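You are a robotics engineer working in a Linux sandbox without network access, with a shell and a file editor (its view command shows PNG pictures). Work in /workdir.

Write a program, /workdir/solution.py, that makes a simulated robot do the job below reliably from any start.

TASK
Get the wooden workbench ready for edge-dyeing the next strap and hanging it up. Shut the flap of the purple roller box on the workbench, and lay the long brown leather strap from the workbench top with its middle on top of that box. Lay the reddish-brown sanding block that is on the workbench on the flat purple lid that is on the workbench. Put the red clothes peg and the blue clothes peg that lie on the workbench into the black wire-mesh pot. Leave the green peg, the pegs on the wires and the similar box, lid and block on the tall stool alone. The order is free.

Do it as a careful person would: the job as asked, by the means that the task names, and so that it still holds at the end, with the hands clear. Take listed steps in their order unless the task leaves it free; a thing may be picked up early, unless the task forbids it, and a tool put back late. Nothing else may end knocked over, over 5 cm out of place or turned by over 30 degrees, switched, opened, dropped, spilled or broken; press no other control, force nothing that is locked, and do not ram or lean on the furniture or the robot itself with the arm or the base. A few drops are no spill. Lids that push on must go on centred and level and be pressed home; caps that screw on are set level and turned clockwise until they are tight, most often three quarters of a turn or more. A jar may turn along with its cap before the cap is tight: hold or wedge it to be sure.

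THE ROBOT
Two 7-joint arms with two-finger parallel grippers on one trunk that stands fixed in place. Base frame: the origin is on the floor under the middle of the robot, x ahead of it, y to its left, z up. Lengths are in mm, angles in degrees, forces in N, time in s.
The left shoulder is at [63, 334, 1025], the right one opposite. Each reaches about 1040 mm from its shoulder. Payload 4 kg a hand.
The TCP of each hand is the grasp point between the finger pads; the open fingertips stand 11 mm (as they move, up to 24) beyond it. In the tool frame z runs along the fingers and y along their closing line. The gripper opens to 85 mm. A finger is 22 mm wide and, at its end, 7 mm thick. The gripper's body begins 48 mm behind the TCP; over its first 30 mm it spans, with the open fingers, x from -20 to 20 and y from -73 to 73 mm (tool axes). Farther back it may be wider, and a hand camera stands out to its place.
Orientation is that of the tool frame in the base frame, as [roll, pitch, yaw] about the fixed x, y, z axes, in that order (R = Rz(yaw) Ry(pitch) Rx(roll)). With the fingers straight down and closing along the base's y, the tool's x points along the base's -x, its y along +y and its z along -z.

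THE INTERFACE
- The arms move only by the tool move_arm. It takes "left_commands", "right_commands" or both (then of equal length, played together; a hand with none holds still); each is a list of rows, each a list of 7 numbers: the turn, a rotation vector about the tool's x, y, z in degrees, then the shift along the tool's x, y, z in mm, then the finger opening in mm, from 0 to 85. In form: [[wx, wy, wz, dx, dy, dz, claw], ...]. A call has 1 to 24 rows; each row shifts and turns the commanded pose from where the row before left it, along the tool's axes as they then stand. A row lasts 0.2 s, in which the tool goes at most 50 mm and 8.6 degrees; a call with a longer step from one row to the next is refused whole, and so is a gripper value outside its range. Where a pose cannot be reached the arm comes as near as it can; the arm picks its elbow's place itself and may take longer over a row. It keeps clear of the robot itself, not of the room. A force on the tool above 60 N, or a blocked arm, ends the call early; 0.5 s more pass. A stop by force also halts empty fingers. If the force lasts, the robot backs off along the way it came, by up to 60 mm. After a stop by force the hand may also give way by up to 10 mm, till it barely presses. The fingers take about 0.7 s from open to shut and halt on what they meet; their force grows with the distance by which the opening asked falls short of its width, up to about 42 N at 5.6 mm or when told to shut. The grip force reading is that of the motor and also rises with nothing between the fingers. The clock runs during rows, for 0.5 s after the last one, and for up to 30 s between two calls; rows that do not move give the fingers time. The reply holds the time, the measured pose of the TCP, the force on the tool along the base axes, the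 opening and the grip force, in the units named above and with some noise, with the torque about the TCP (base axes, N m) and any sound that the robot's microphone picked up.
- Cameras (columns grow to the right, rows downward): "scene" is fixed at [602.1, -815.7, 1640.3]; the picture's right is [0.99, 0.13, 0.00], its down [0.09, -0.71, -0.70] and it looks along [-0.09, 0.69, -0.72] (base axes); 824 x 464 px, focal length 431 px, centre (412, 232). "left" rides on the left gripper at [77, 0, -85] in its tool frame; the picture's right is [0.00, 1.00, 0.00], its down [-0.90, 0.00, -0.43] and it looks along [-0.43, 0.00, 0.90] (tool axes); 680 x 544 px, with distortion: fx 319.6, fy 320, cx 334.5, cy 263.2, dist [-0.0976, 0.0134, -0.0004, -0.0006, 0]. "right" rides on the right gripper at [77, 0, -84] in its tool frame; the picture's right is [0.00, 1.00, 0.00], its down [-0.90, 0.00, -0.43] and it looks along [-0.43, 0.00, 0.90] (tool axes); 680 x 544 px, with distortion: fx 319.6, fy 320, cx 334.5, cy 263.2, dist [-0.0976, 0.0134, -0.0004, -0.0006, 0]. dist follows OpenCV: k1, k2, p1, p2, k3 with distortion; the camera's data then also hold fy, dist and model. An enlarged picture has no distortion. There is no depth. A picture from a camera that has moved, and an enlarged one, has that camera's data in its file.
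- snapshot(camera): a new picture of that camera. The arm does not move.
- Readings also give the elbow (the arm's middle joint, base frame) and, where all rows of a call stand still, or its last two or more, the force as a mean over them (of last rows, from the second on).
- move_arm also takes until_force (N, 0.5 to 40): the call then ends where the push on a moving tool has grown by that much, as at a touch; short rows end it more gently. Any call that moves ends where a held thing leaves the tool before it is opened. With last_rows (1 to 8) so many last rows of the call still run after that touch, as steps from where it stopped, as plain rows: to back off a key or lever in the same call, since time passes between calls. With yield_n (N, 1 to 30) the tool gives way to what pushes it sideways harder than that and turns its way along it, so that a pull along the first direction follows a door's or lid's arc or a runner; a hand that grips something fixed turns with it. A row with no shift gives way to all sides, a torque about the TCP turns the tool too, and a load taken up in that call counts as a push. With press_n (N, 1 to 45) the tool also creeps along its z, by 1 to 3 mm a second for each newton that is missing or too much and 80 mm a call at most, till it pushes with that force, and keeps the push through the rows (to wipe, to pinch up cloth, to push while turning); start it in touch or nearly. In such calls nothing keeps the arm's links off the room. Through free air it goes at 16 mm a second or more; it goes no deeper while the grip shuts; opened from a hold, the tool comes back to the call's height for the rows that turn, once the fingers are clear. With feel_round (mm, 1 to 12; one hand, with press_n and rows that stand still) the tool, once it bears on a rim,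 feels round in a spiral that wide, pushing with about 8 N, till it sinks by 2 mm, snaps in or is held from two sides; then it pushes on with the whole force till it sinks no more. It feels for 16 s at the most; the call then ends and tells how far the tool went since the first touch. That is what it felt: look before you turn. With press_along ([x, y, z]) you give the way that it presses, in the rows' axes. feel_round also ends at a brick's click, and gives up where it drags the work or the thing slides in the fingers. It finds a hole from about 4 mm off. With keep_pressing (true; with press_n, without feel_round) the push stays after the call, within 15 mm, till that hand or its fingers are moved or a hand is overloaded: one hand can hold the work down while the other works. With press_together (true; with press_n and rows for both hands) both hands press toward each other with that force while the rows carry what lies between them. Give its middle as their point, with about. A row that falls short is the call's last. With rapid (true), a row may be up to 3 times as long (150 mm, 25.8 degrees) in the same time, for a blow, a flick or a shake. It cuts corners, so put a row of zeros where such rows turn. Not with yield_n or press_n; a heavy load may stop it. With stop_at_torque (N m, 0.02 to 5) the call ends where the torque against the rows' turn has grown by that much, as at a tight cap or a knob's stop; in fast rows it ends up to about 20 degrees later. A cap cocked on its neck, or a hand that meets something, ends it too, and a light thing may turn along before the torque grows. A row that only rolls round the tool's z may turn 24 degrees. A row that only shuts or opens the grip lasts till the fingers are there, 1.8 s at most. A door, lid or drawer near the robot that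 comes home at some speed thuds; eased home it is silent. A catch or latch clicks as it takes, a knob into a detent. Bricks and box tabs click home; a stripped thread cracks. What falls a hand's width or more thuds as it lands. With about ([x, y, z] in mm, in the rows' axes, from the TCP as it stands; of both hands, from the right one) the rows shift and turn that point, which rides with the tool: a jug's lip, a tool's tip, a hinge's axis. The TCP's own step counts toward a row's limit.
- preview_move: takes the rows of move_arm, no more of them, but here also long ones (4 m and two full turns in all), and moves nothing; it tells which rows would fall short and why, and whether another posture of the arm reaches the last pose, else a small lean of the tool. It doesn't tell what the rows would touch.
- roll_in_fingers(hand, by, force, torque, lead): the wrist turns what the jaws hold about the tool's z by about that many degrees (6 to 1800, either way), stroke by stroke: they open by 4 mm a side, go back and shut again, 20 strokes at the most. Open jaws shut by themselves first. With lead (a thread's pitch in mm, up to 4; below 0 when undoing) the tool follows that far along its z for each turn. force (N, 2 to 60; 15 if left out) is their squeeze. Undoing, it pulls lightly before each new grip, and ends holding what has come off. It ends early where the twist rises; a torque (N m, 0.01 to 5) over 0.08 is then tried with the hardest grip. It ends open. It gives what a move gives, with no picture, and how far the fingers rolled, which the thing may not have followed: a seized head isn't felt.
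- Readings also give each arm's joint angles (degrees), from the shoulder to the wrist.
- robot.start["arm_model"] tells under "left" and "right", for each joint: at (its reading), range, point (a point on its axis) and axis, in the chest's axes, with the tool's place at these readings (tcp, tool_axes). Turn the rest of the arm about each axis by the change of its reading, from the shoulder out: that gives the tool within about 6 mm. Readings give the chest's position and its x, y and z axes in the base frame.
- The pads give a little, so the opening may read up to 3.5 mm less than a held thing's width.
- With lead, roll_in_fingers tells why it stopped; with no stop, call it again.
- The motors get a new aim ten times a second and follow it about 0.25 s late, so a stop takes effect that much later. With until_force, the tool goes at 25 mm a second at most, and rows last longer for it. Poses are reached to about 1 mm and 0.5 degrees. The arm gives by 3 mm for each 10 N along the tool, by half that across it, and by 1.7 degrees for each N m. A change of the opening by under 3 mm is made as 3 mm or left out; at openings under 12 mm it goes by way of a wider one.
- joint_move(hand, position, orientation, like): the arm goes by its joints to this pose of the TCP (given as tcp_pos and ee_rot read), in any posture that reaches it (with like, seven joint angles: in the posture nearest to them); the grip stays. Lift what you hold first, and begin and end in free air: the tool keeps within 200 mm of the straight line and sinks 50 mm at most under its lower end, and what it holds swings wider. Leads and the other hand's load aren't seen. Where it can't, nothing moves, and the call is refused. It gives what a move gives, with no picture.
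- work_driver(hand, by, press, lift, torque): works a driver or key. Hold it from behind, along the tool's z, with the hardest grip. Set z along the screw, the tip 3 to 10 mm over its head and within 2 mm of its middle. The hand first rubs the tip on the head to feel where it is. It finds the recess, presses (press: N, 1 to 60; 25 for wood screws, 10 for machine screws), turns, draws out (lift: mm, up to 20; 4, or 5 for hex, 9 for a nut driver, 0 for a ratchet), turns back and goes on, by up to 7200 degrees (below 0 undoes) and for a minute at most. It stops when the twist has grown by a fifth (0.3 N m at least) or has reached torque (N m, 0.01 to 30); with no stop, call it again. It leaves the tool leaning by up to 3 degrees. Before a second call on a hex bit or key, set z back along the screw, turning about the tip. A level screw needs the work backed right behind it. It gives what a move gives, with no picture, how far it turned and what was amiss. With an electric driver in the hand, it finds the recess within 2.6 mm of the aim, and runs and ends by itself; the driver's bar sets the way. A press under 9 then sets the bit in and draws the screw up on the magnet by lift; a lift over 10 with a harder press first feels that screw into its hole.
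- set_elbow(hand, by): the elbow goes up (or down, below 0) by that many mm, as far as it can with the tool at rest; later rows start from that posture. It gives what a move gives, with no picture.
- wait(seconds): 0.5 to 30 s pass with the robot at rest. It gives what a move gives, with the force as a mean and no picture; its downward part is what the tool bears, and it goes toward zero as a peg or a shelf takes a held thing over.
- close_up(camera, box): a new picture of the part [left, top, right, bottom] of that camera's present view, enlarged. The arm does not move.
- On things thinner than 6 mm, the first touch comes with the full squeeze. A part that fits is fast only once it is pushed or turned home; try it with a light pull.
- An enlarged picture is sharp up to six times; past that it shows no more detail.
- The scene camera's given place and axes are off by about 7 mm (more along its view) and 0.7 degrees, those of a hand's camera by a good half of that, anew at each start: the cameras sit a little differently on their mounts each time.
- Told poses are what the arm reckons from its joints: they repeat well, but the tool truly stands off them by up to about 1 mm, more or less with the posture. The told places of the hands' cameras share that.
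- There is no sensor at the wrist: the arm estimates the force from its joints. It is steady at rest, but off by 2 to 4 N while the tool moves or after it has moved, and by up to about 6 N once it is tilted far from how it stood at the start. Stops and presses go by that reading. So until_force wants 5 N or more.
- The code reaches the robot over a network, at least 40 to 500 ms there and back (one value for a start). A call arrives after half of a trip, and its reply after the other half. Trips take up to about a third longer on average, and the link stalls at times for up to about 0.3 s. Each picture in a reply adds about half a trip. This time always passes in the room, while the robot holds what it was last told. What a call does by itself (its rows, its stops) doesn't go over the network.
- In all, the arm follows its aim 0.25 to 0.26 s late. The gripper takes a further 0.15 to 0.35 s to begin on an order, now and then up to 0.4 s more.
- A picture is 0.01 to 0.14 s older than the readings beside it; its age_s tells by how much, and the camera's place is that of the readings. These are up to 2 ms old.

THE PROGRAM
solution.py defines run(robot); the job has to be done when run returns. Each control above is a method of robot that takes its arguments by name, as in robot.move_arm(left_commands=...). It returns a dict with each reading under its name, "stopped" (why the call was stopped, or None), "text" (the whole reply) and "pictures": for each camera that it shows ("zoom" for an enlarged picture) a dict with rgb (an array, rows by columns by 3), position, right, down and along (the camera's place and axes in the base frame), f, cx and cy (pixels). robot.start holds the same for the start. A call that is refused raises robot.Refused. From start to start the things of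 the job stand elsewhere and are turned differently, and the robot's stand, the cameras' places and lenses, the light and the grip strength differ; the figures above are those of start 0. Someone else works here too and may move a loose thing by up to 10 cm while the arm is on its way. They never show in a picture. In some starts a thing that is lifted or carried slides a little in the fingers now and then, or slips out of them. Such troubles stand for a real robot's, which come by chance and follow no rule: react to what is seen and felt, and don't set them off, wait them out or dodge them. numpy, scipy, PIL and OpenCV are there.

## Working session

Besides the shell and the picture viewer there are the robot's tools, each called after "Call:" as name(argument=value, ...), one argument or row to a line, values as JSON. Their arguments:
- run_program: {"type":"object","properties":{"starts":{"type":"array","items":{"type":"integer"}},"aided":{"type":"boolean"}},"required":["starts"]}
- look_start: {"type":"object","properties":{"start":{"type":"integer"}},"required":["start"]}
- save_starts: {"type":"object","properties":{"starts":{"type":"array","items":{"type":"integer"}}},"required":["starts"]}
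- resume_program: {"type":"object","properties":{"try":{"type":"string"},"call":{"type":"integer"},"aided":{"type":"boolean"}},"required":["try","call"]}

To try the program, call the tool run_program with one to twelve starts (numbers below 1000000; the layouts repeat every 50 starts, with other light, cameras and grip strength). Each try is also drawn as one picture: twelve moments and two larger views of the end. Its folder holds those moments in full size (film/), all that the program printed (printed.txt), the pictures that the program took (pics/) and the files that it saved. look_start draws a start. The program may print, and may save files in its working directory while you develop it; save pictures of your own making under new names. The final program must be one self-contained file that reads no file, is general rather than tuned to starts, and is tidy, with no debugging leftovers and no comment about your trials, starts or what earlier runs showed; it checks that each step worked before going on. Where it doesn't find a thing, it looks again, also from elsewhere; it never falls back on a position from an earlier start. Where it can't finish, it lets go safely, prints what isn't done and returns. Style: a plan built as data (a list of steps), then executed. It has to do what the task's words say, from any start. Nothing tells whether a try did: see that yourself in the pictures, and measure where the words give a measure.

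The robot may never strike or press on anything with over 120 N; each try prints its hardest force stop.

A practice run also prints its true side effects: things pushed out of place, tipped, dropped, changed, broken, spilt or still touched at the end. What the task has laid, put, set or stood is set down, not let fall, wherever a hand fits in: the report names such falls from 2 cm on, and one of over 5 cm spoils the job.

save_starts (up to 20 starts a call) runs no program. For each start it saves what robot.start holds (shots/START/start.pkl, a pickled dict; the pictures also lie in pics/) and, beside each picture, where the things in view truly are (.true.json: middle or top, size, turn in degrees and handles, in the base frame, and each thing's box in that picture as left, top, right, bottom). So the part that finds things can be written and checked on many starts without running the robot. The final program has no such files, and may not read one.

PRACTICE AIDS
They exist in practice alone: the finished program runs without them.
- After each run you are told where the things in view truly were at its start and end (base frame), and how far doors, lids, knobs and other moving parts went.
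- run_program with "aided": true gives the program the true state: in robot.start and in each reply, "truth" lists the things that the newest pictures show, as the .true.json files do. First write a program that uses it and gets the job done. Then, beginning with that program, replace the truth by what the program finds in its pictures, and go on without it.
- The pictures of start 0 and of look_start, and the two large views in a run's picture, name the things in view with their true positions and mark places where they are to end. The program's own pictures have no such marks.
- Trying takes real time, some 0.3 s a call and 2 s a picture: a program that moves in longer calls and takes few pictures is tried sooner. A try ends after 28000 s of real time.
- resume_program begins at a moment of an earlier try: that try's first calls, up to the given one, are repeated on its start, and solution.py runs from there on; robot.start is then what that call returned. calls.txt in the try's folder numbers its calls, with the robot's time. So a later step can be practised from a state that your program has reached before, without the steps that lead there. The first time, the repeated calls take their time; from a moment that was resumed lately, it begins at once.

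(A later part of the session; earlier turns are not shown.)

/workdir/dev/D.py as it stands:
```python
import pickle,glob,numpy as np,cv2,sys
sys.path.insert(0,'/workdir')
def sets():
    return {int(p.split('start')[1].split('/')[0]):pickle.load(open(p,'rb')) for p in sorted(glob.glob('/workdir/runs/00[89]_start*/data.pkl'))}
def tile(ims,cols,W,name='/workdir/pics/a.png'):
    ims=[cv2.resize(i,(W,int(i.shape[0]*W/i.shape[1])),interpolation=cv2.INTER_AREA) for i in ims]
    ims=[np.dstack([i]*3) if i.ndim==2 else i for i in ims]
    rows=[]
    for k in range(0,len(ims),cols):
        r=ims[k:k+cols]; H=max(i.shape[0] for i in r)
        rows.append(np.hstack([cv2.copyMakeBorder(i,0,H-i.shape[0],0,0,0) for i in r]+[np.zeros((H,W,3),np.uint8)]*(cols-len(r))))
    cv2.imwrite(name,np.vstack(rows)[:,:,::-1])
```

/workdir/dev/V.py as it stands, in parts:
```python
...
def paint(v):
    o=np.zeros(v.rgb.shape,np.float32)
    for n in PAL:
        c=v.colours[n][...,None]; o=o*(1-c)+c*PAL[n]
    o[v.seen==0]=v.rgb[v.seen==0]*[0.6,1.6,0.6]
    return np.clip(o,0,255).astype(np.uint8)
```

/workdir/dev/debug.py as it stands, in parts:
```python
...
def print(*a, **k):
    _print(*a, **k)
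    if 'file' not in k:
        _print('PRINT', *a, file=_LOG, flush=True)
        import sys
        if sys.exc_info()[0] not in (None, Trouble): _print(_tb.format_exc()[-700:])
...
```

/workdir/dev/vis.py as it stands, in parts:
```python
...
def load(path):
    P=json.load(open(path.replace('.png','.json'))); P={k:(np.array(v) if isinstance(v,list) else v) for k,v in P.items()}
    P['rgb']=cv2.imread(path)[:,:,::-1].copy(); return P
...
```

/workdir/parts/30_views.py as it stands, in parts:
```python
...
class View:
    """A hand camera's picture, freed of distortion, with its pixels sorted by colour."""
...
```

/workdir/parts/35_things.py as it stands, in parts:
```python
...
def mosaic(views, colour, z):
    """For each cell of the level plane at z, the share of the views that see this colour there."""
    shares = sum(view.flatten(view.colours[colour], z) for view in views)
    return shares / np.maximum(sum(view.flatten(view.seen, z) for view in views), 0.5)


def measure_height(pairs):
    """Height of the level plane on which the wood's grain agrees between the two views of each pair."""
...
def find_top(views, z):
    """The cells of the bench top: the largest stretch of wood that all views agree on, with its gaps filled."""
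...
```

```bash
cd /workdir; ls; ls runs | tail -15; cat parts/40_bench.py; cat parts/50_worker.py
```

```text
__pycache__
build.sh
dev
mont.py
parts
pics
runs
shots
solution.py
start0
tab.py
truth.py
020_start8
021_start13
021_start14
021_start3
021_start6
022_start20
022_start21
022_start22
022_start23
022_start24
022_start25
022_start26
022_start27
022_start28
022_start29


# ---------------------------------------------------------------- what is where

PEGS = {"red peg": RED_PEG, "blue peg": BLUE_PEG}
FAINT_MATCH, FAIR_MATCH, GOOD_MATCH = -0.2, 0.2, 0.45       # from afar the pot's thin rim matches but faintly
MAY_LIE_ON = {"block": ("lid", "box"), **{name: ("lid", "box", "block") for name in PEGS}}


@dataclass
class Thing:
    kind: Kind
    place: np.ndarray
    floor: float

    @property
    def top(self):
        return self.floor + self.kind.height

    def gap(self, points):
        """Distance of points from the thing, below zero inside; points without a height are seen from above."""
        local = to_thing(self.place, points)
        gaps = []
        for middle, half, rounding, height in self.kind.bulk:
            out = abs(local - middle) - half
            gap = norm(np.maximum(out, 0)) + np.minimum(out.max(-1), 0) - rounding
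            gaps.append(gap if points.shape[-1] == 2 else np.maximum(gap, points[..., 2] - self.floor - height))
        return np.min(gaps, axis=0)


@dataclass
class Strap:
    """The part of the strap's centre line that shows, with each point's distance from the strap's middle."""
    line: np.ndarray
    offsets: np.ndarray
    doubt: float            # how far off the middle may be

    def at(self, offset):
        return np.stack([np.interp(offset, self.offsets, self.line[:, axis]) for axis in (0, 1)], -1)

    def square(self, offset):
        """The heading across the strap, away from the robot."""
        return bearing(self.at(offset + 25) - self.at(offset - 25)) - 90


class Bench:
    """The bench top and the latest known places of the things on it."""

    TOOL_ROW = 55.0         # the bench's other gear begins about this far behind the strap
    FRAME_DEPTH = 125.0     # beside the bench's ends, posts come this much farther forward than that gear

    def __init__(self, views, height):
        self.height = height
        top = find_top(views, height)
        self.inset = CELL * (ndimage.distance_transform_edt(top) - ndimage.distance_transform_edt(~top))
        self.front, self.back = np.percentile(MAP_POINTS[top, 0], 0.5), None
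        self.ends = np.percentile(MAP_POINTS[top, 1], [0.5, 99.5])
        self.things, self.potted, self.strap, self.strap_on_box = {}, set(), None, False

    def work_area(self):
        return (self.inset > 0) & (MAP_POINTS[..., 0] < (self.back or np.inf))

    def free_of(self, names):
        cells = self.work_area()
        for name in self.things.keys() & set(names):
            cells &= self.things[name].gap(MAP_POINTS) > 5
        return cells

    def support(self, point, names):
        """Height of what lies under a point."""
        under = [self.things[name] for name in names if name in self.things]
        return max([thing.top for thing in under if thing.gap(point) < 0], default=self.height)

    def locate(self, name, kinds, views, cells):
        """Looks for a thing in these cells; gives it with its quality."""
        found = []
        for kind in kinds:
            matcher = Matcher(kind, views, self.height)
            place, quality = matcher.search(cells)
            floor = self.support(place[:2], MAY_LIE_ON.get(name, ()))
            if floor > self.height:
                matcher = Matcher(kind, views, floor)
                place, quality = matcher.fit(place)
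            found.append((Thing(kind, place, floor), quality))
        return max(found, key=lambda result: result[1])

    def take_stock(self, views):
        """Finds everything afresh; gives the names of what it could not find."""
        self.things = {}
        line = trace_strap(views, self.height + 2, self.work_area())
        if self.back is None and self.measure_strap(line):
            self.back = line[:, 0].mean() + self.TOOL_ROW
        wanted = [("lid", [LID], ()), ("box", [OPEN_BOX, SHUT_BOX], ("lid",)), ("pot", [POT], ("lid", "box")),
                  ("block", [BLOCK], ("pot",))] + [(name, [kind], ("pot", "block")) for name, kind in PEGS.items()]
        for name, kinds, apart_from in wanted:
            if name in PEGS and self.check_pot(views, name):
                continue
            thing, quality = self.locate(name, kinds, views, self.free_of(apart_from))
            if quality > (GOOD_MATCH if name in self.potted else FAINT_MATCH if name == "pot" else FAIR_MATCH):
                self.things[name] = thing
                self.potted.discard(name)
        self.strap = self.measure_strap(line)
        self.strap_on_box = self.strap_lies_on_box(views)
        missing = [name for name, _, _ in wanted if name not in self.things and name not in self.potted]
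        return missing + ["strap"] * (self.strap is None)

    def follow(self, views, name, least_seen=0.4):
        """Renews a thing's place from views that should show it; tells whether they do."""
        thing = self.things[name]
        matcher = Matcher(thing.kind, views, thing.floor)
        if max(matcher.share_seen(view, thing.place) for view in views) < least_seen:
            return False
        place, quality = matcher.fit(thing.place)
        moved = thing
        if quality < GOOD_MATCH or norm(place[:2] - thing.place[:2]) > 12:
            others = [other for other in ("lid", "box", "pot") if other != name and name in ("lid", "box", "pot")]
            cells = self.free_of(others) & (norm(MAP_POINTS - thing.place[:2]) < 150)
            elsewhere, other_quality = self.locate(name, [thing.kind], views, cells)
            if other_quality > quality + 0.1:
                moved, place, quality = elsewhere, elsewhere.place, other_quality
        if quality > FAIR_MATCH:
            self.things[name] = Thing(thing.kind, place, moved.floor)
        return quality > FAIR_MATCH

    def check_pot(self, views, name):
        """Tells whether this peg shows on the pot's floor. It then counts as potted, even if the other covers it."""
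        if "pot" not in self.things:
            return False
        inside = self.things["pot"].gap(MAP_POINTS) < -3
        areas = [view.flatten(view.colours[PEGS[name].colour], self.height + 12)[inside].sum() * CELL ** 2
                 for view in views if view.sample(view.seen, at_height(MAP_POINTS[inside], self.height)).mean() > 0.9]
        shows = bool(areas) and np.median(areas) > 60
        if shows:
            self.potted.add(name)
            self.things.pop(name, None)
        return shows

    def measure_strap(self, line):
        """The strap along a traced line. What does not show of it lies beyond an end at an edge or at a thing."""
        if line is None:
            return None
        run, ends = np.r_[0, np.cumsum(norm(np.diff(line, axis=0)))], line[[0, -1]]
        unseen = STRAP_LENGTH - run[-1]
        if unseen > STRAP_LENGTH / 2:
            return None
        goes_on = map_value(self.inset, ends) < 25
        for thing in self.things.values():
            goes_on |= thing.gap(ends) < 40
        doubt = unseen / 2 * (goes_on[0] == goes_on[1])
        return Strap(line, run + (doubt or unseen * goes_on[0]) - STRAP_LENGTH / 2, doubt)

    def strap_lies_on_box(self, views):
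        """Whether leather shows well within the rim of the box's top, where the strap's ends put its middle."""
        if self.strap is None or "box" not in self.things:
            return False
        box, place = self.things["box"], np.append(self.strap.at(0.0), self.strap.square(0.0))
        leather = to_thing(place, MAP_POINTS[mosaic(views, "leather", box.top + 6) > 0.45])
        across = leather[(abs(leather) < [35, 25]).all(-1), 0]
        if len(across) * CELL ** 2 < 15 * STRAP_WIDTH:
            return False
        gaps = box.gap(to_bench(place, grid([np.median(across)], [0, -self.strap.doubt, self.strap.doubt])))
        return bool(gaps[0] < -13 and gaps.max() < 0)

    def gap(self, points, ignore=()):
        """Distance of points from the nearest thing, the gear at the back and the frame at the ends included."""
        before_gear = (self.back or np.inf) - points[..., 0]
        within_ends = np.minimum(points[..., 1] - self.ends[0], self.ends[1] - points[..., 1])
        gaps = [before_gear + np.clip(points[..., 2] - self.height - 60, 0, 40),
                np.maximum(before_gear - self.FRAME_DEPTH, within_ends)]
        return np.min(gaps + [thing.gap(points) for name, thing in self.things.items() if name not in ignore], axis=0)

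    def clearance(self, poses, opening, ignore=()):
        return self.gap(hand_at(poses, opening), ignore).min(-1)


# ---------------------------------------------------------------- looking, reaching, holding

SIDE = {"left": 1.0, "right": -1.0}
LEANS = grid(np.arange(-15, 34, 3), np.arange(-24, 25, 3))

# Poses of the left hand; the right one takes their mirror image.
READY = [560, 330, 1070, 0, 20, 0]
REST = [430, 540, 1070, 0, 10, 0]
VANTAGES = ([READY, [660, 170, 1070, 0, 22, 0], [660, 400, 1070, 0, 22, 0]],
            [[560, 520, 1050, 0, 15, 0], [720, 300, 1040, 0, 28, 0], [540, 130, 1060, 0, 20, 0]])


def both(pose, hands=HANDS):
    return {hand: np.array(pose) * [1, SIDE[hand], 1, SIDE[hand], 1, SIDE[hand]] for hand in hands}


def stood_off(pose, back, up):
    """The pose drawn back against its heading, and raised."""
    shift = np.zeros_like(pose)
    shift[..., :2], shift[..., 2] = -back * heading(pose[..., 3]), up
    return pose + shift


def with_leans(options):
    """Every row of options with every lean of the hand: gives the rows' columns, then pitch and roll."""
    return np.c_[np.repeat(options, len(LEANS), axis=0), np.tile(LEANS, (len(options), 1))].T


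def crowding(clearance):
    return np.where(clearance < 2, np.inf, 50 * ramp(clearance, 25, 2) ** 2)


@dataclass
class Hold:
    """A thing in a hand: it stands as `thing` says when the hand is at `pose`."""
    name: str
    pose: np.ndarray
    thing: Thing = None

    def in_tool(self, points):
        return (points - self.pose[:3]) @ tool_axes(self.pose)

    def corners(self, pose):
        corners = np.concatenate([part.corners for part in self.thing.kind.parts])
        points = at_height(to_bench(self.thing.place, corners[:, :2]), self.thing.floor + corners[:, 2])
        return pose[..., None, :3] + self.in_tool(points) @ tool_axes(pose).swapaxes(-1, -2)


class Worker:
    """What all steps share: looking, choosing poses, getting there, and letting go safely."""

    GUARD = 10.0            # a push of this much ends a way down

    def __init__(self, robot):
        self.robot, self.arms = robot, Arms(robot)
        self.mount_error = {hand: np.zeros(3) for hand in HANDS}
        self.bench, self.holds = None, {}

    def view(self, hand):
        picture = self.robot.snapshot(camera=hand)["pictures"][hand]
        return View(picture, self.arms.measured(hand), self.arms.width(hand), self.mount_error[hand])

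    def unwind(self):
        for hand, pose in both(READY).items():
            try:
                self.arms.unwind(hand, pose)
            except self.robot.Refused:
                self.arms.move({hand: pose})

    def look_round(self, vantages):
        views = []
        for pose in vantages:
            self.arms.go(both(pose), opening=OPEN)
            views += [self.view(hand) for hand in HANDS]
        return views

    def get_bearings(self):
        """Finds the bench, then tries each hand's camera and the bench's height against the fingertips."""
        self.unwind()
        views = self.look_round(VANTAGES[0])
        self.bench = Bench(views, measure_height(list(zip(views[:2] * 2, views[2:]))))
        bare = ndimage.distance_transform_edt((mosaic(views, "wood", self.bench.height) > 0.8) & (self.bench.inset > 0))
        touches = [height for hand in HANDS for height in self.try_hand(hand, CELL * bare)]
        for view, hand in zip(views, itertools.cycle(HANDS)):
            view.eye += tool_axes(view.pose) @ self.mount_error[hand]
        self.bench = Bench(views, min(touches, default=self.bench.height))

    def try_hand(self, hand, room):
        """Finds the error of the hand's camera over a bare spot; gives the heights at which the bench was felt."""
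        arms, touches = self.arms, []
        merit = np.minimum(room, 110) - 0.1 * norm(MAP_POINTS - [620, 400 * SIDE[hand]])
        for _ in range(3):
            spot = MAP_POINTS[np.unravel_index(np.argmax(merit), MAP_SHAPE)]
            merit[norm(MAP_POINTS - spot) < 80] = -np.inf
            pose = np.array([*spot, self.bench.height, 0, 15, 0])
            try:
                self.hover({hand: pose}, opening=0.0, up=70)
                if arms.feel(hand, lifted(pose, -30)):
                    touches.append(arms.pose[hand][2] + lowest_corner(arms.pose[hand], 0.0))
                self.hover({hand: pose}, up=70)
                arms.settle()
                self.mount_error[hand] += self.view(hand).mount_error()
                break
            except Trouble as trouble:
                print(f"trying the {hand} hand: {trouble}")
        self.park([hand])
        return [height for height in touches if abs(height - self.bench.height) < 28]

    def survey(self):
        """Finds everything afresh, from further places too if something does not show."""
        self.rise(HANDS)
        self.arms.move(both(READY), opening=OPEN)
        self.unwind()
        views = []
        for vantages in VANTAGES:
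            views += self.look_round(vantages)
            missing = self.bench.take_stock(views)
            if not missing:
                return
        if "pot" in self.bench.things and PEGS.keys() & set(missing):
            self.look_into_pot()

    def look_into_pot(self):
        pot = self.bench.things["pot"]
        hand = "left" if pot.place[1] > 0 else "right"
        self.hover({hand: np.array([*pot.place[:2], pot.top, 0, 15, 0])}, back=20, up=60)
        view = self.view(hand)
        self.bench.follow([view], "pot")
        for name in PEGS.keys() - self.bench.things.keys():
            self.bench.check_pot([view], name)

    def watch(self, hand, name):
        """Renews the place of a thing, of its neighbours and of what the hand holds; looks wider if it is gone."""
        here = self.arms.pose[hand]
        for back, pitch in ((None, None), (40, 0), (170, 18), (60, 18)):
            if back is not None:
                pose = np.array([*self.bench.things[name].place[:2], self.bench.height, here[3], pitch, 0])
                self.hover({hand: pose}, back=back, up=230)
            view = self.see_past_hold(hand, self.view(hand))
            for other in self.bench.things.keys() - {name}:
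                self.bench.follow([view], other, least_seen=0.95)
            if self.bench.follow([view], name):
                return
        raise Trouble(f"the {name} is not where it was")

    def see_past_hold(self, hand, view):
        """Renews how the held thing sits in the fingers, and blanks it out of the view."""
        if hand not in self.holds:
            return view
        self.check_grip(hand)
        hold = self.holds[hand]
        place, quality = Matcher(hold.thing.kind, [view.as_if_at(hold.pose)], hold.thing.floor).fit(hold.thing.place)
        if quality > FAIR_MATCH:
            hold.thing.place = place
        return view.without(view.project(hold.corners(view.pose)))

    def has_hold(self, hand):
        """Whether the hand still has its load. The thin strap can lie between fingers that read as shut."""
        return self.arms.width(hand) > 0.8 or (self.holds[hand].name == "strap" and hand not in self.arms.slipped)

    def check_grip(self, hand):
        if not self.has_hold(hand):
            raise Trouble(f"the {hand} hand does not hold the {self.holds[hand].name}")

    def choose(self, hands, poses, cost, clearance):
        """The hand, and the number of the cheapest pose, that is within reach and keeps clear of things."""
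        best = (np.inf, None, None)
        for hand in hands:
            way = poses - self.arms.pose[hand]
            total = cost + 0.03 * abs(way[:, 3]) + 0.01 * norm(way[:, :2]) - 0.04 * SIDE[hand] * poses[:, 1]
            reachable = np.flatnonzero(self.arms.spare_reach(hand, poses) >= 0)
            order = reachable[np.argsort(total[reachable])]
            for i in range(0, len(order), 200):
                batch = order[i:i + 200]
                if total[batch[0]] >= best[0]:
                    break
                full = total[batch] + crowding(clearance(batch))
                best = min(best, (full.min(), hand, batch[full.argmin()]), key=lambda choice: choice[0])
        if best[1] is None:
            raise Trouble("no hand can get there")
        return best[1:]

    def rise(self, hands):
        travel = self.bench.height + TRAVEL
        low = {hand: lifted(self.arms.pose[hand], travel - self.arms.pose[hand][2])
               for hand in hands if self.arms.pose[hand][2] < travel - 3}
        if low:
            self.arms.go(low, step=25.0)

    def park(self, hands):
        away = [hand for hand in hands if norm(self.arms.pose[hand] - both(REST)[hand]) > 10]
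        if away:
            self.rise(away)
            self.arms.go(both(REST, away))

    def hover(self, targets, back=0.0, up=0.0, opening=None, direct=False):
        """Goes to a place off the targets: across at the travel height, unless near or direct, then gently down."""
        arms, travel = self.arms, self.bench.height + TRAVEL
        goals = {hand: stood_off(pose, back, up) for hand, pose in targets.items()}
        self.park([hand for hand in HANDS if hand not in goals and hand not in self.holds])
        if not direct and not all(self.is_near(arms.pose[hand], goal) for hand, goal in goals.items()):
            self.rise(goals)
            arms.go({hand: lifted(goal, max(travel - goal[2], 0)) for hand, goal in goals.items()}, opening=opening)
        if any(norm(arms.pose[hand] - arms.within_reach(hand, goal)) > 1 for hand, goal in goals.items()):
            arms.go(goals, step=5.0, opening=opening, until_force=self.GUARD)

    @staticmethod
    def is_near(pose, other):
        return norm(pose[:2] - other[:2]) < 15 and abs(pose[3] - other[3]) < 16

    def home_in(self, name, plan, stages, opening=None, hands=HANDS):
        """Closes in on a planned pose by stages of (back, up), looking at the thing and planning anew at each."""
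        hand, pose = plan(hands)
        for _ in range(5):
            for number, (back, up) in enumerate(stages):
                self.hover({hand: pose}, back, up, opening, direct=number > 0)
                self.watch(hand, name)
                before, (hand, pose) = pose, plan([hand])
                if not self.is_near(before, pose):
                    break
                self.hover({hand: before}, back, up)
            else:
                return hand, pose
        raise Trouble(f"the {name} does not stay in its place")

    def let_go(self):
        """Sets down whatever the hands still hold, and brings them up."""
        arms = self.arms
        self.holds = {hand: hold for hand, hold in self.holds.items() if self.has_hold(hand)}
        if self.holds:
            self.rise([hand for hand in HANDS if hand not in self.holds])
            targets = {hand: self.bare_spot(hand, hold) for hand, hold in self.holds.items()}
            if not all(self.is_near(arms.pose[hand], pose) for hand, pose in targets.items()):
                self.rise(targets)
                arms.move({hand: lifted(pose, TRAVEL) for hand, pose in targets.items()})
            arms.move(targets, step=5.0, until_force=self.GUARD)
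            arms.grip(list(targets), min(OPEN, max(map(arms.width, targets)) + 25))
            self.holds = {}
        self.rise(HANDS)

    def bare_spot(self, hand, hold):
        """A pose near the hand at which it can set its load on the bench; a hanging strap is drawn out straight."""
        here = self.arms.pose[hand]
        shifts = grid(np.arange(-200, 201, 20), np.arange(-200, 201, 20))
        poses = here + np.c_[shifts, np.zeros((len(shifts), 4))]
        poses[:, 2] = hold.pose[2] - (hold.thing.floor - self.bench.height if hold.thing else -5)
        hanging = here[2] - poses[0, 2] if hold.name == "strap" and len(self.holds) == 1 else 0.0
        cost = norm(shifts - 0.7 * hanging * (hanging > 80) * SIDE[hand] * heading(here[3] + 90))
        cost += 1e3 * (map_value(self.bench.inset, poses[:, :2]) < 50)
        cost += 1e3 * (self.arms.spare_reach(hand, poses) < -30)
        cost += 1e3 * ramp(self.bench.clearance(poses, OPEN if hold.thing else 30.0), 20 if hold.thing else 8, 0)
        return poses[np.argmin(cost)]
```

```bash
cd /workdir; cat parts/35_things.py; cat dev/V.py; ls runs/022_start22/pics | head -20
```

```text
# ---------------------------------------------------------------- the things

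def drum(radius, zs):
    return np.concatenate([at_height(radius * heading(np.arange(0, 360, 15)), z) for z in zs])


def prism(outline, height):
    return np.concatenate([at_height(np.array(outline, float), z) for z in (0.0, height)])


@dataclass(eq=False)
class Part:
    """A convex piece of a thing: the colours that speak for it, and those that don't speak against it."""
    corners: np.ndarray
    shows: tuple = ()
    allows: tuple = ()


@dataclass(eq=False)
class Kind:
    """A thing's looks (later parts cover earlier ones) and its bulk as (middle, half sizes, rounding, height)."""
    colour: str
    height: float
    symmetry: float
    parts: tuple
    bulk: tuple


HINGE = np.array([-53.0, 8.0, 31.0])        # middle of the flap's hinge, in the box's axes
FLAP_LENGTH, FLAP_WIDTH, FLAP_OPEN = 58.0, 74.0, 115.0
POT_RADIUS = 41.0
STRAP_LENGTH, STRAP_WIDTH = 880.0, 19.0


def roller_box(angle):
    reach, rise = FLAP_LENGTH * heading(angle)
    flap = HINGE + [[k * reach, side * FLAP_WIDTH / 2, k * rise + 2] for k in (0, 1) for side in (-1, 1)]
    parts = (Part(grid([-55, 54], [-44, 46], [0, 31]), ("purple",), ("grey", "leather")),
             Part(grid([-50, 49], [-41, 38], [31]), ("grey",), ("leather",)),
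             Part(flap, ("purple",), ("grey", "leather")))
    bulk = [((0, 0), (56, 46), 0, 34)]
    if angle > 0:
        bulk.append((HINGE[:2] + [reach / 2, 0], (abs(reach) / 2 + 2, FLAP_WIDTH / 2), 0, HINGE[2] + rise + 2))
    return Kind("purple", 32.0, 360.0, parts, tuple(bulk))


def clothes_peg(shows, allows):
    levers = [[(31, 0), (31, 3 * s), (12, 6.5 * s), (-2, 7 * s), (-2, 0)] for s in (-1, 1)]
    levers += [[(-2, 3 * s), (-2, 7 * s), (-31, 11.5 * s), (-31, 8 * s)] for s in (-1, 1)]
    return Kind(shows[0], 13.0, 360.0, tuple(Part(prism(lever, 12.0), shows, allows) for lever in levers),
                (((0, 0), (31, 13), 0, 13),))


OPEN_BOX, SHUT_BOX = roller_box(FLAP_OPEN), roller_box(0.0)
LID = Kind("purple", 20.0, 180.0, (Part(grid([-59, 59], [-49, 49], [0, 19]), ("purple", "salmon"), ("leather",)),),
           (((0, 0), (59, 49), 0, 20),))
BLOCK = Kind("salmon", 17.0, 180.0, (Part(grid([-57.5, 57.5], [-27, 27], [0, 17]), ("salmon",), ("grey", "leather")),),
             (((0, 0), (57.5, 27), 0, 17),))
POT = Kind("grey", 98.0, 0.0,
           (Part(drum(POT_RADIUS + 0.5, [96, 98]), ("grey",), ("purple", "leather")),
            Part(drum(POT_RADIUS - 2.5, [97])),
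            Part(drum(POT_RADIUS, [0, 6]), ("grey", "red", "salmon", "blue"), ("purple", "leather"))),
           (((0, 0), (0, 0), POT_RADIUS + 1, 99),))
RED_PEG, BLUE_PEG = clothes_peg(("red", "salmon"), ("leather",)), clothes_peg(("blue",), ("purple",))


class Matcher:
    """Lays a kind's outline over some views and tells how well it fits at a place."""

    def __init__(self, kind, views, floor):
        self.kind, self.floor = kind, floor
        self.corners = np.concatenate([part.corners for part in kind.parts])
        self.splits = np.cumsum([len(part.corners) for part in kind.parts])[:-1]
        self.evidence = {view: [self.weigh(view, part) for part in kind.parts] for view in views}

    @staticmethod
    def weigh(view, part):
        if not part.shows:
            return None
        shown = np.minimum(sum(view.colours[name] for name in part.shows), 1)
        allowed = np.minimum(shown + sum(view.colours[name] for name in part.allows), 1)
        return shown + allowed - view.seen

    def points(self, place):
        return at_height(to_bench(place, self.corners[:, :2]), self.floor + self.corners[:, 2])

    def share_seen(self, view, place):
        return view.sample(view.seen, self.points(place)).mean()

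    def paint(self, view, place, margin=0):
        """The window of the view that holds the thing, and there the number of the part in each pixel."""
        pixels = view.project(self.points(place))
        low = np.clip(pixels.min(0) - margin, 0, np.subtract(view.size, 1)).astype(int)
        high = np.clip(pixels.max(0) + margin + 2, low + 1, view.size).astype(int)
        labels = np.zeros((high - low)[::-1], np.uint8)
        for number, outline in enumerate(np.split(pixels - low, self.splits), 1):
            fill_hull(labels, outline, number if self.kind.parts[number - 1].shows else 0)
        return np.s_[low[1]:high[1], low[0]:high[0]], labels

    def score(self, views, place):
        total = 0.0
        for view in views:
            window, labels = self.paint(view, place)
            for number, evidence in enumerate(self.evidence[view], 1):
                if evidence is not None:
                    total += evidence[window][labels == number].sum()
        return total

    def quality(self, view, place):
        """Near 1 where the outline is filled with the right colours and the kind's own colour ends there."""
        margin = 3 + int(10 * view.lens[0, 0] / norm(view.eye - at_height(place[:2], self.floor)))
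        window, labels = self.paint(view, place, margin)
        fringe = (cv2.dilate(labels, disc(margin)) > 0) & (cv2.dilate(labels, disc(2)) == 0)
        seen, own = view.seen[window], view.colours[self.kind.colour][window]
        return self.score([view], place) / (seen[labels > 0].sum() + 1) - own[fringe].sum() / (seen[fringe].sum() + 1)

    def climb(self, views, place):
        moves = np.r_[np.eye(3), -np.eye(3)][[0, 1, 3, 4] if self.kind.symmetry == 0 else slice(None)]
        best = self.score(views, place)
        for stride in (8, 4, 2, 1, 0.5):
            for _ in range(6):
                before = best
                for move in stride * moves:
                    trial = place + [*turned(move[:2], place[2]), move[2]]
                    score = self.score(views, trial)
                    if score > best:
                        best, place = score, trial
                if best == before:
                    break
        return place

    def fit(self, guess, any_turn=False):
        """The best place near a guess, with its quality."""
        views = [view for view in self.evidence if self.share_seen(view, guess) > 0.4]
        if not views:
            return guess, -1.0
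        starts = [guess]
        if any_turn and self.kind.symmetry:
            turns = [guess + [0, 0, angle] for angle in np.arange(0, self.kind.symmetry, 15)]
            scores = np.array([self.score(views, place) for place in turns])
            peaks = np.flatnonzero((scores >= np.roll(scores, 1)) & (scores >= np.roll(scores, -1)))
            starts = [turns[i] for i in sorted(peaks, key=lambda i: -scores[i])[:4]]
        place = max((self.climb(views, start) for start in starts), key=lambda p: self.score(views, p))
        return place, np.mean(sorted(self.quality(view, place) for view in views)[(len(views) - 1) // 2:])

    def search(self, allowed):
        """The best place among the patches of the kind's colour in the allowed cells, with its quality."""
        body = self.kind.parts[-1 if self.kind is POT else 0].corners
        shares = mosaic(self.evidence, self.kind.colour, self.floor + body[:, 2].max())
        radius = norm(body[:, :2]).max()
        patches = cv2.GaussianBlur(shares * allowed, (0, 0), 0.7 * radius / CELL)
        found = [(np.zeros(3), -1.0)]
        for _ in range(5):
            cell = np.unravel_index(np.argmax(patches), MAP_SHAPE)
            if patches[cell] < 0.04:
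                break
            place, quality = self.fit(np.append(MAP_POINTS[cell], 0.0), any_turn=True)
            if map_value(allowed, place[:2]):
                found.append((place, quality))
            cv2.circle(patches, (int(cell[1]), int(cell[0])), int(1.6 * radius / CELL), 0, -1)
        return max(found, key=lambda result: result[1])


def mosaic(views, colour, z):
    """For each cell of the level plane at z, the share of the views that see this colour there."""
    shares = sum(view.flatten(view.colours[colour], z) for view in views)
    return shares / np.maximum(sum(view.flatten(view.seen, z) for view in views), 0.5)


def measure_height(pairs):
    """Height of the level plane on which the wood's grain agrees between the two views of each pair."""
    def grain(view, z):
        light = view.flatten(view.tones[..., 2], z)
        wood = cv2.erode(view.flatten(view.colours["wood"], z), disc(5))
        return np.clip(cv2.GaussianBlur(light, (0, 0), 1) - cv2.GaussianBlur(light, (0, 0), 4), -0.05, 0.05) * wood

    def agreement(z):
        return sum(float((grain(a, z) * grain(b, z)).sum()) for a, b in pairs)

    rough = max(np.arange(700.0, 920.0, 4.0), key=agreement)
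    return max(rough + np.arange(-3, 3.1, 0.5), key=agreement)


def find_top(views, z):
    """The cells of the bench top: the largest stretch of wood that all views agree on, with its gaps filled."""
    top = (mosaic(views, "wood", z) > 0.7).astype(np.uint8)
    top = cv2.morphologyEx(top, cv2.MORPH_OPEN, np.ones((9, 9)))
    labels, count = ndimage.label(top)
    if count == 0:
        raise Trouble("the bench is not in view")
    top = (labels == np.argmax(np.bincount(labels[top > 0]))).astype(np.uint8)
    for operation in (cv2.MORPH_CLOSE, cv2.MORPH_OPEN):
        top = cv2.morphologyEx(top, operation, np.ones((121, 121)), borderValue=0)
    return top > 0


def best_path(merit, side_costs):
    """The rows and columns of the best-paying path down a table; it may begin and end in any row."""
    reach = len(side_costs) // 2
    totals = np.zeros((len(merit) + 1, merit.shape[1] + 2 * reach))
    for row, gains in enumerate(np.pad(merit, ((0, 0), (reach, reach)), constant_values=-np.inf)):
        totals[row + 1] = np.maximum(gains + ndimage.grey_dilation(totals[row], structure=-side_costs), 0)
    row, column = np.unravel_index(totals.argmax(), totals.shape)
    path = []
    while totals[row, column] > 0:
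        row -= 1
        path.append((row, column - reach))
        column += np.argmax(totals[row, column - reach:column + reach + 1] - side_costs) - reach
    return np.array(path[::-1], int).reshape(-1, 2).T


def trace_strap(views, z, allowed):
    """The centre line of what shows of the strap, from right to left, a point every few millimetres."""
    brown = ((mosaic(views, "leather", z) > 0.45) & allowed).astype(np.uint8)
    narrow = cv2.morphologyEx(brown, cv2.MORPH_TOPHAT, disc(STRAP_WIDTH / CELL))
    narrow = cv2.morphologyEx(narrow, cv2.MORPH_OPEN, disc(1))
    points = MAP_POINTS[narrow > 0]
    if len(points) < 300:
        return None
    angle = max(range(0, 180, 5), key=lambda a: np.histogram(turned(points, -a)[:, 1], range(-1600, 1600, 40))[0].max())
    frame = np.append(np.median(points, axis=0), angle)
    stations, sideways = np.arange(-800, 800, CELL), np.arange(-300.0, 300.0)
    cells = map_value(narrow, to_bench(frame, np.stack(np.meshgrid(stations, sideways, indexing="ij"), -1)))
    filled = ndimage.uniform_filter1d(cells.astype(float), int(STRAP_WIDTH), axis=1)
    rows, columns = best_path(filled - 0.3, 0.03 * np.arange(-3, 4) ** 2)
    if len(rows) < 50:
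        return None
    return to_bench(frame, np.c_[stations[rows], ndimage.gaussian_filter1d(sideways[columns], 5)])
import sys,glob,json; sys.path.insert(0,'/workdir/dev')
from D import *
for f in sorted(glob.glob('/workdir/parts/[1-4]*.py')): exec(compile(open(f).read(),f,'exec'))
np.set_printoptions(precision=1,suppress=True,linewidth=200)
def pose_of(tcp,rot):
    p=np.array([*tcp,rot[2],-rot[1],wrap(rot[0]-180)]); p[:3]+=TIP*tool_axes(p)[:,2]; return p
def view(x,m=np.zeros(3)): return View(x['pic'],pose_of(x['tcp'],x['rot']),x['width'],m)
PAL=dict(wood=(90,70,30),grey=(150,150,150),purple=(255,0,255),salmon=(255,160,120),leather=(255,255,0),red=(255,0,0),blue=(0,80,255))
def paint(v):
    o=np.zeros(v.rgb.shape,np.float32)
    for n in PAL:
        c=v.colours[n][...,None]; o=o*(1-c)+c*PAL[n]
    o[v.seen==0]=v.rgb[v.seen==0]*[0.6,1.6,0.6]
    return np.clip(o,0,255).astype(np.uint8)
000_left.json
000_left.png
000_right.json
000_right.png
000_scene.json
000_scene.png
006_left.json
006_left.png
007_right.json
007_right.png
009_left.json
009_left.png
010_right.json
010_right.png
013_left.json
013_left.png
014_right.json
014_right.png
024_left.json
024_left.png
```

```bash
cd /workdir; cat parts/30_views.py; cat dev/debug.py; cat dev/D.py; cat dev/R.py; head -30 runs/022_start22/calls.txt | cut -c1-200; cat runs/022_start22/pics/006_left.json
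```

```text
# ---------------------------------------------------------------- pictures

CELL = 2.0                                  # side of a cell in a map of the bench
MAP_ORIGIN = np.array([250.0, -1000.0])
MAP_SHAPE = (450, 1000)
MAP_POINTS = MAP_ORIGIN + CELL * np.stack(np.indices(MAP_SHAPE), -1)

# Right halves of the fingers' backs, the pads and the slit between them, as the hand's camera sees them, with shades.
FINGERTIP_LOOKS = (([(10, 5), (12, 8), (13.3, 15)], 0), ([(5.5, 0.2), (6.4, 15)], 150), ([(0.5, 0.2), (0.6, 15)], 30))


def ramp(value, zero, one):
    return np.clip((value - zero) / (one - zero), 0, 1)


def map_value(cells, points):
    index = np.clip(np.round((points - MAP_ORIGIN) / CELL).astype(int), 0, np.subtract(MAP_SHAPE, 1))
    return cells[index[..., 0], index[..., 1]]


def disc(radius):
    return cv2.getStructuringElement(cv2.MORPH_ELLIPSE, (2 * int(radius) + 1,) * 2)


def fill_hull(image, pixels, value):
    cv2.fillConvexPoly(image, cv2.convexHull(np.round(pixels * 16).astype(np.int32)), value, shift=4)


class View:
    """A hand camera's picture, freed of distortion, with its pixels sorted by colour."""

    BORDER = 40

    def __init__(self, picture, pose, opening, mount_error):
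        self.pose = pose
        self.eye = picture["position"] + tool_axes(pose) @ mount_error
        self.axes = np.array([picture["right"], picture["down"], picture["along"]], float)
        lens = np.array([[picture["f"], 0, picture["cx"]], [0, picture["fy"], picture["cy"]], [0, 0, 1]])
        self.lens = lens + [[0, 0, self.BORDER], [0, 0, self.BORDER], [0, 0, 0]]
        rows, columns = picture["rgb"].shape[:2]
        self.size = (columns + 2 * self.BORDER, rows + 2 * self.BORDER)
        u, v = cv2.initUndistortRectifyMap(lens, np.array(picture["dist"]), None, self.lens, self.size, cv2.CV_32F)
        self.rgb = cv2.remap(picture["rgb"].astype(np.float32), u, v, cv2.INTER_LINEAR)
        framed = (u > 2) & (u < columns - 3) & (v > 2) & (v < rows - 3)
        self.seen = (framed & ~self.own_fingers(opening)).astype(np.float32)
        self.tones = self.tones_against_wood()
        self.colours = self.sort_colours()

    def project(self, points):
        local = (points - self.eye) @ self.axes.T
        return (local[..., :2] / np.maximum(local[..., 2:], 5.0)) * np.diag(self.lens)[:2] + self.lens[:2, 2]

    def sample(self, image, points):
        pixels = self.project(points)
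        return ndimage.map_coordinates(image, [pixels[..., 1], pixels[..., 0]], order=1)

    def flatten(self, image, z):
        """The image as a map of the level plane at height z."""
        plane = np.array([[0, CELL, 0], [CELL, 0, 0], [*MAP_ORIGIN, z] - self.eye]).T
        return cv2.warpPerspective(image, self.lens @ self.axes @ plane, MAP_SHAPE[::-1],
                                   flags=cv2.INTER_LINEAR | cv2.WARP_INVERSE_MAP)

    def as_if_at(self, pose):
        """The same picture as if taken with the hand at another pose: right for whatever rides in the hand."""
        turn = tool_axes(pose) @ tool_axes(self.pose).T
        view = copy.copy(self)
        view.pose, view.eye, view.axes = pose, pose[:3] + turn @ (self.eye - self.pose[:3]), self.axes @ turn.T
        return view

    def without(self, pixels):
        """The same view with the hull of these pixels blanked out."""
        mask = np.ones_like(self.seen)
        fill_hull(mask, pixels, 0)
        mask = cv2.erode(mask, disc(10))
        view = copy.copy(self)
        view.seen, view.colours = self.seen * mask, {name: share * mask for name, share in self.colours.items()}
        return view

    def own_fingers(self, opening):
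        half, short = opening / 2, tip_shortfall(opening)
        pad = grid([-11, 11], [half, half + 8], [-short, -short - 38])
        joint = np.r_[grid([-12, 12], [half + 4, half + 13], [-short - 18, -short - 45]), pad[1::2]]
        links = np.r_[grid([-18, 19], [half + 2, half + 22], [-short - 38]), grid([14], [half + 34], [-short - 46]),
                      grid([20], [5, 75], [-84])]
        body = grid([-20, 19], [-45, 45], [-72, -90])
        mask = np.zeros(self.size[::-1], np.uint8)
        for part, side in itertools.product((pad, joint, links, body), (-1, 1)):
            fill_hull(mask, self.project(self.pose[:3] + (part * [1, side, 1]) @ tool_axes(self.pose).T), 1)
        return cv2.dilate(mask, disc(6)) > 0

    def mount_error(self):
        """How the camera sits off its told place, from where the shut fingertips show against the bare bench."""
        axes = tool_axes(self.pose)
        edge = self.pose[:3] + axes @ [11, 0, 0]
        scale = np.diag(self.lens)[:2] / ((edge - self.eye) @ self.axes[2])
        pattern, origin, reach = np.ones((48, 81), np.uint8) * 255, np.array([40, 12]), 35
        for outline, shade in FINGERTIP_LOOKS:
            fill_hull(pattern, origin + scale * np.r_[outline, np.multiply(outline, [-1, 1])], shade)
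        left, top = np.round(self.project(edge)).astype(int) - origin - reach
        window = self.tones[top:top + pattern.shape[0] + 2 * reach, left:left + pattern.shape[1] + 2 * reach, 2]
        _, best, _, at = cv2.minMaxLoc(cv2.matchTemplate(window, pattern.astype(np.float32), cv2.TM_CCOEFF_NORMED))
        if best < 0.65:
            raise Trouble("the fingertips do not stand out against the bench")
        shift = (origin + [left, top] + at - self.project(edge)) / scale
        return -shift @ self.axes[:2] @ axes

    def tones_against_wood(self):
        """Redness, blueness and lightness of each pixel, as logarithms, with the bench's wood at zero."""
        r, g, b = cv2.split(np.log(cv2.GaussianBlur(self.rgb, (0, 0), 0.7) + 10))
        tones = np.dstack([r - g, b - g, g])
        wood = (self.seen > 0) & (abs(r - g - 0.17) < 0.14) & (abs(b - g + 0.29) < 0.21) & (g > 4.3)
        if wood.sum() < 2000:
            raise Trouble("the bench is not in view")
        return tones - np.median(tones[wood], axis=0)

    def sort_colours(self):
        red, blue, light = cv2.split(self.tones)
        colours = {
            "wood": ramp(red, 0.13, 0.07) * ramp(blue, 0.16, 0.09) * ramp(red, -0.13, -0.08) * ramp(light, -1.5, -1.1),
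            "grey": ramp(blue, 0.09, 0.16) * ramp(red, 0.02, -0.04) * ramp(blue, 0.48, 0.38),
            "purple": ramp(red, -0.05, 0.02) * ramp(blue - 0.45 * red, 0.2, 0.28),
            "salmon": ramp(red, 0.04, 0.11) * ramp(blue - 0.2 * red, 0.04, 0.09) * ramp(blue - 0.45 * red, 0.26, 0.18),
            "leather": ramp(red + 0.8 * blue, 0.06, 0.11) * ramp(red, -0.05, -0.01) * ramp(red + blue, 0.42, 0.32)
            * ramp(light, -0.05, -0.18),
            "red": ramp(red + 0.5 * light, 0.02, 0.18) * ramp(red, 0.15, 0.35) * ramp(blue - 0.3 * red, 0.3, 0.2),
            "blue": ramp(blue + 0.12 * np.minimum(light, 0), 0.26, 0.4) * ramp(red - 0.05 * blue, 0.0, -0.07),
        }
        return {name: share * self.seen for name, share in colours.items()}


# ================= development only
import pickle, time as _time, traceback as _tb
np.set_printoptions(precision=1, suppress=True, linewidth=220)
_LOG = open('log.txt', 'w'); _PICS = []; _TRUTH = {}
def _log(*a): print(*a, file=_LOG, flush=True)
def _wrap(cls, name, show=lambda self, a, k, r: ''):
    f = getattr(cls, name)
    def g(self, *a, **k):
        r = f(self, *a, **k)
        _log(name, show(self, a, k, r)); return r
    setattr(cls, name, g)
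def _note(self, reading, _f=Arms.note):
    _f(self, reading)
    _log(f"   t{reading['time_s']:.1f}", *[f"{h[0]} {self.measured(h)} w{self.width(h):.1f} F{np.array(reading[h+'_ft_force'])} q{np.array(reading[h+'_joint angles']).astype(int)[:4]}" for h in HANDS],
         (reading['stopped'] or '')[:70], [l for l in reading['text'].splitlines() if l.startswith('heard') or 'out of reach' in l] or '')
Arms.note = _note
def _view(self, hand):
    r = self.robot.snapshot(camera=hand); p = r['pictures'][hand]
    a = (p, self.arms.measured(hand), self.arms.width(hand), self.mount_error[hand].copy())
    q = dict(p); q['rgb'] = cv2.imencode('.png', p['rgb'])[1]
    _PICS.append((q, *a[1:], hand, r.get('truth')))
    _log('view', len(_PICS) - 1, hand, [(t['name'][-8:], np.array(t['centre']).astype(int).tolist(), t.get('yaw', t.get('now'))) for t in r.get('truth') or [] if t['name'] not in ('peg jaw', 'dye roller') and t['centre'][1] < 700] if _VERBOSE else '')
    return View(*a)
_VERBOSE = True
Worker.view = _view
def _fit(self, guess, any_turn=False, _f=Matcher.fit):
    r = _f(self, guess, any_turn)
    if not any_turn and r[1] > -1: _log('     fit', self.kind.colour, self.kind.height, guess, '->', r[0], f'q{r[1]:.2f}')
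    return r
Matcher.fit = _fit
_wrap(Bench, 'locate', lambda s, a, k, r: f'{a[0]} {r[0].place} floor {r[0].floor:.0f} q{r[1]:.2f}' + (' shut' if r[0].kind is SHUT_BOX else ''))
_wrap(Bench, 'take_stock', lambda s, a, k, r: f'missing {r} potted {s.potted} on box {s.strap_on_box} strap ' + (f'{s.strap.at(0.)} {s.strap.line[[0,-1]].ravel()} {s.strap.offsets[[0,-1]]}' if s.strap else 'none'))
_wrap(Bench, 'check_pot', lambda s, a, k, r: f'{a[1]} {r}')
_wrap(Worker, 'try_hand', lambda s, a, k, r: f'{a[0]} height {r[-1] if r else 0:.1f} (seen {s.bench.height}) mount {s.mount_error[a[0]]}')
_wrap(Worker, 'choose', lambda s, a, k, r: f'{r[0]} {a[1][r[1]]} cost {a[2][r[1]]:.1f} clear {a[3](np.array([r[1]]))}')
_wrap(Job, 'plan_lane', lambda s, a, k, r: f'{r}')
_wrap(Job, 'pinch_pose', lambda s, a, k, r: f'{a} {r} survey {s.bench.strap.at(a[1])}')
_wrap(Worker, 'bare_spot', lambda s, a, k, r: f'{a[0]} {r}')
_print = print
def print(*a, **k):
    _print(*a, **k)
    if 'file' not in k:
        _print('PRINT', *a, file=_LOG, flush=True)
        import sys
        if sys.exc_info()[0] not in (None, Trouble): _print(_tb.format_exc()[-700:])
_carry = carry_out
def carry_out(job, step):
    _log('==== STEP', step.title); _carry(job, step)
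_run = run
def run(robot):
    try: _run(robot)
    except Exception: print(_tb.format_exc()[-900:])
    pickle.dump(_PICS, open('views.pkl', 'wb'))
_wrap(Job, 'pull_taut', lambda s, a, k, r: f'{r:.1f}')
_wrap(Job, 'is_in_pot', lambda s, a, k, r: f'{r}')
import pickle,glob,numpy as np,cv2,sys
sys.path.insert(0,'/workdir')
def sets():
    return {int(p.split('start')[1].split('/')[0]):pickle.load(open(p,'rb')) for p in sorted(glob.glob('/workdir/runs/00[89]_start*/data.pkl'))}
def tile(ims,cols,W,name='/workdir/pics/a.png'):
    ims=[cv2.resize(i,(W,int(i.shape[0]*W/i.shape[1])),interpolation=cv2.INTER_AREA) for i in ims]
    ims=[np.dstack([i]*3) if i.ndim==2 else i for i in ims]
    rows=[]
    for k in range(0,len(ims),cols):
        r=ims[k:k+cols]; H=max(i.shape[0] for i in r)
        rows.append(np.hstack([cv2.copyMakeBorder(i,0,H-i.shape[0],0,0,0) for i in r]+[np.zeros((H,W,3),np.uint8)]*(cols-len(r))))
    cv2.imwrite(name,np.vstack(rows)[:,:,::-1])
exec(open('/workdir/dev/V.py').read())
import time
def load(run):
    return pickle.load(open(glob.glob(f'/workdir/runs/{run}*/views.pkl')[0],'rb'))
def mk(e):
    p=dict(e[0]); p['rgb']=cv2.imdecode(p['rgb'],1); return View(p,e[1],e[2],e[3])
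def show(run,idx,cols=4,W=480,painted=False):
    P=load(run); ims=[]
    for i in idx:
        v=mk(P[i]); im=np.clip(v.rgb,0,255).astype(np.uint8); cv2.putText(im,str(i),(45,75),0,1.2,(0,255,0),3); ims.append(im)
        if painted: ims.append(paint(v))
    tile(ims,cols,W)
if __name__=='__main__' and len(sys.argv)>2 and sys.argv[0].endswith('R.py'):
    pt=sys.argv[2]=='p'; show(sys.argv[1],[int(a) for a in sys.argv[2+pt:]],painted=pt)
1 8.1 s joint_move
2 16.4 s joint_move
3 17.1 s move_arm
4 17.2 s snapshot
5 17.4 s snapshot
6 19.8 s move_arm
7 19.8 s snapshot
8 19.9 s snapshot
9 22.5 s move_arm
10 22.6 s snapshot
11 22.7 s snapshot
12 32.0 s move_arm
13 33.8 s move_arm
14 37.2 s move_arm
15 41.9 s move_arm
16 45.4 s move_arm
17 46.5 s wait
18 46.5 s snapshot
19 47.8 s move_arm
20 50.5 s move_arm
21 52.0 s move_arm
22 58.5 s move_arm
23 60.0 s move_arm
24 64.1 s move_arm
25 68.7 s move_arm
26 72.2 s move_arm
27 73.3 s wait
28 73.3 s snapshot
29 75.3 s move_arm
30 81.7 s move_arm
{"position": [595.0, 329.9, 1197.9], "right": [0.0015, -1.0, -0.0014], "down": [-0.9952, -0.0016, 0.0974], "along": [-0.0974, 0.0013, -0.9952], "f": 319.6, "cx": 334.5, "cy": 263.2, "fy": 320.0, "dist": [-0.0976, 0.0134, -0.0004, -0.0006, 0], "model": "radial", "age_s": 0.03}
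```

```bash
cd /workdir; cat > dev/F.py <<'E'
exec(open('/workdir/dev/V.py').read())
def both(pose,side): return np.array(pose,float)*[1,side,1,side,1,side]
VP=[[560,330,1070,0,20,0],[660,170,1070,0,22,0],[660,400,1070,0,22,0]]
def fview(path,pose,opening=85):
    p=json.load(open(path+'.json')); p['rgb']=cv2.imread(path+'.png')[:,:,::-1].copy(); p['position']=np.array(p['position'])
    return View(p,pose,opening,np.zeros(3))
def first(run):
    fs=sorted(f[:-4] for f in glob.glob(f'/workdir/runs/{run}/pics/*.png') if '/000_' not in f)[:6]
    return [fview(f,both(VP[i//2],1 if 'left' in f else -1)) for i,f in enumerate(fs)]
E
cat > /tmp/a.py <<'E'
exec(open('/workdir/dev/F.py').read())
vs=first(sys.argv[1])
h=measure_height(list(zip(vs[:2]*2,vs[2:]))); print(h)
top=find_top(vs,800); w=mosaic(vs,'wood',800)
ims=[np.clip(v.rgb,0,255).astype(np.uint8) for v in vs[:4]]+[paint(v) for v in vs[:4]]
tile(ims,4,480)
m=np.dstack([w*255,w*255,top*255]).astype(np.uint8)[::-1,::-1]
a=cv2.imread('/workdir/pics/a.png'); cv2.imwrite('/workdir/pics/a.png',np.vstack([a,cv2.resize(m,(1920,864))[200:,:,::-1]]))
E
python3 /tmp/a.py 022_start22
```

```text
805.5
```

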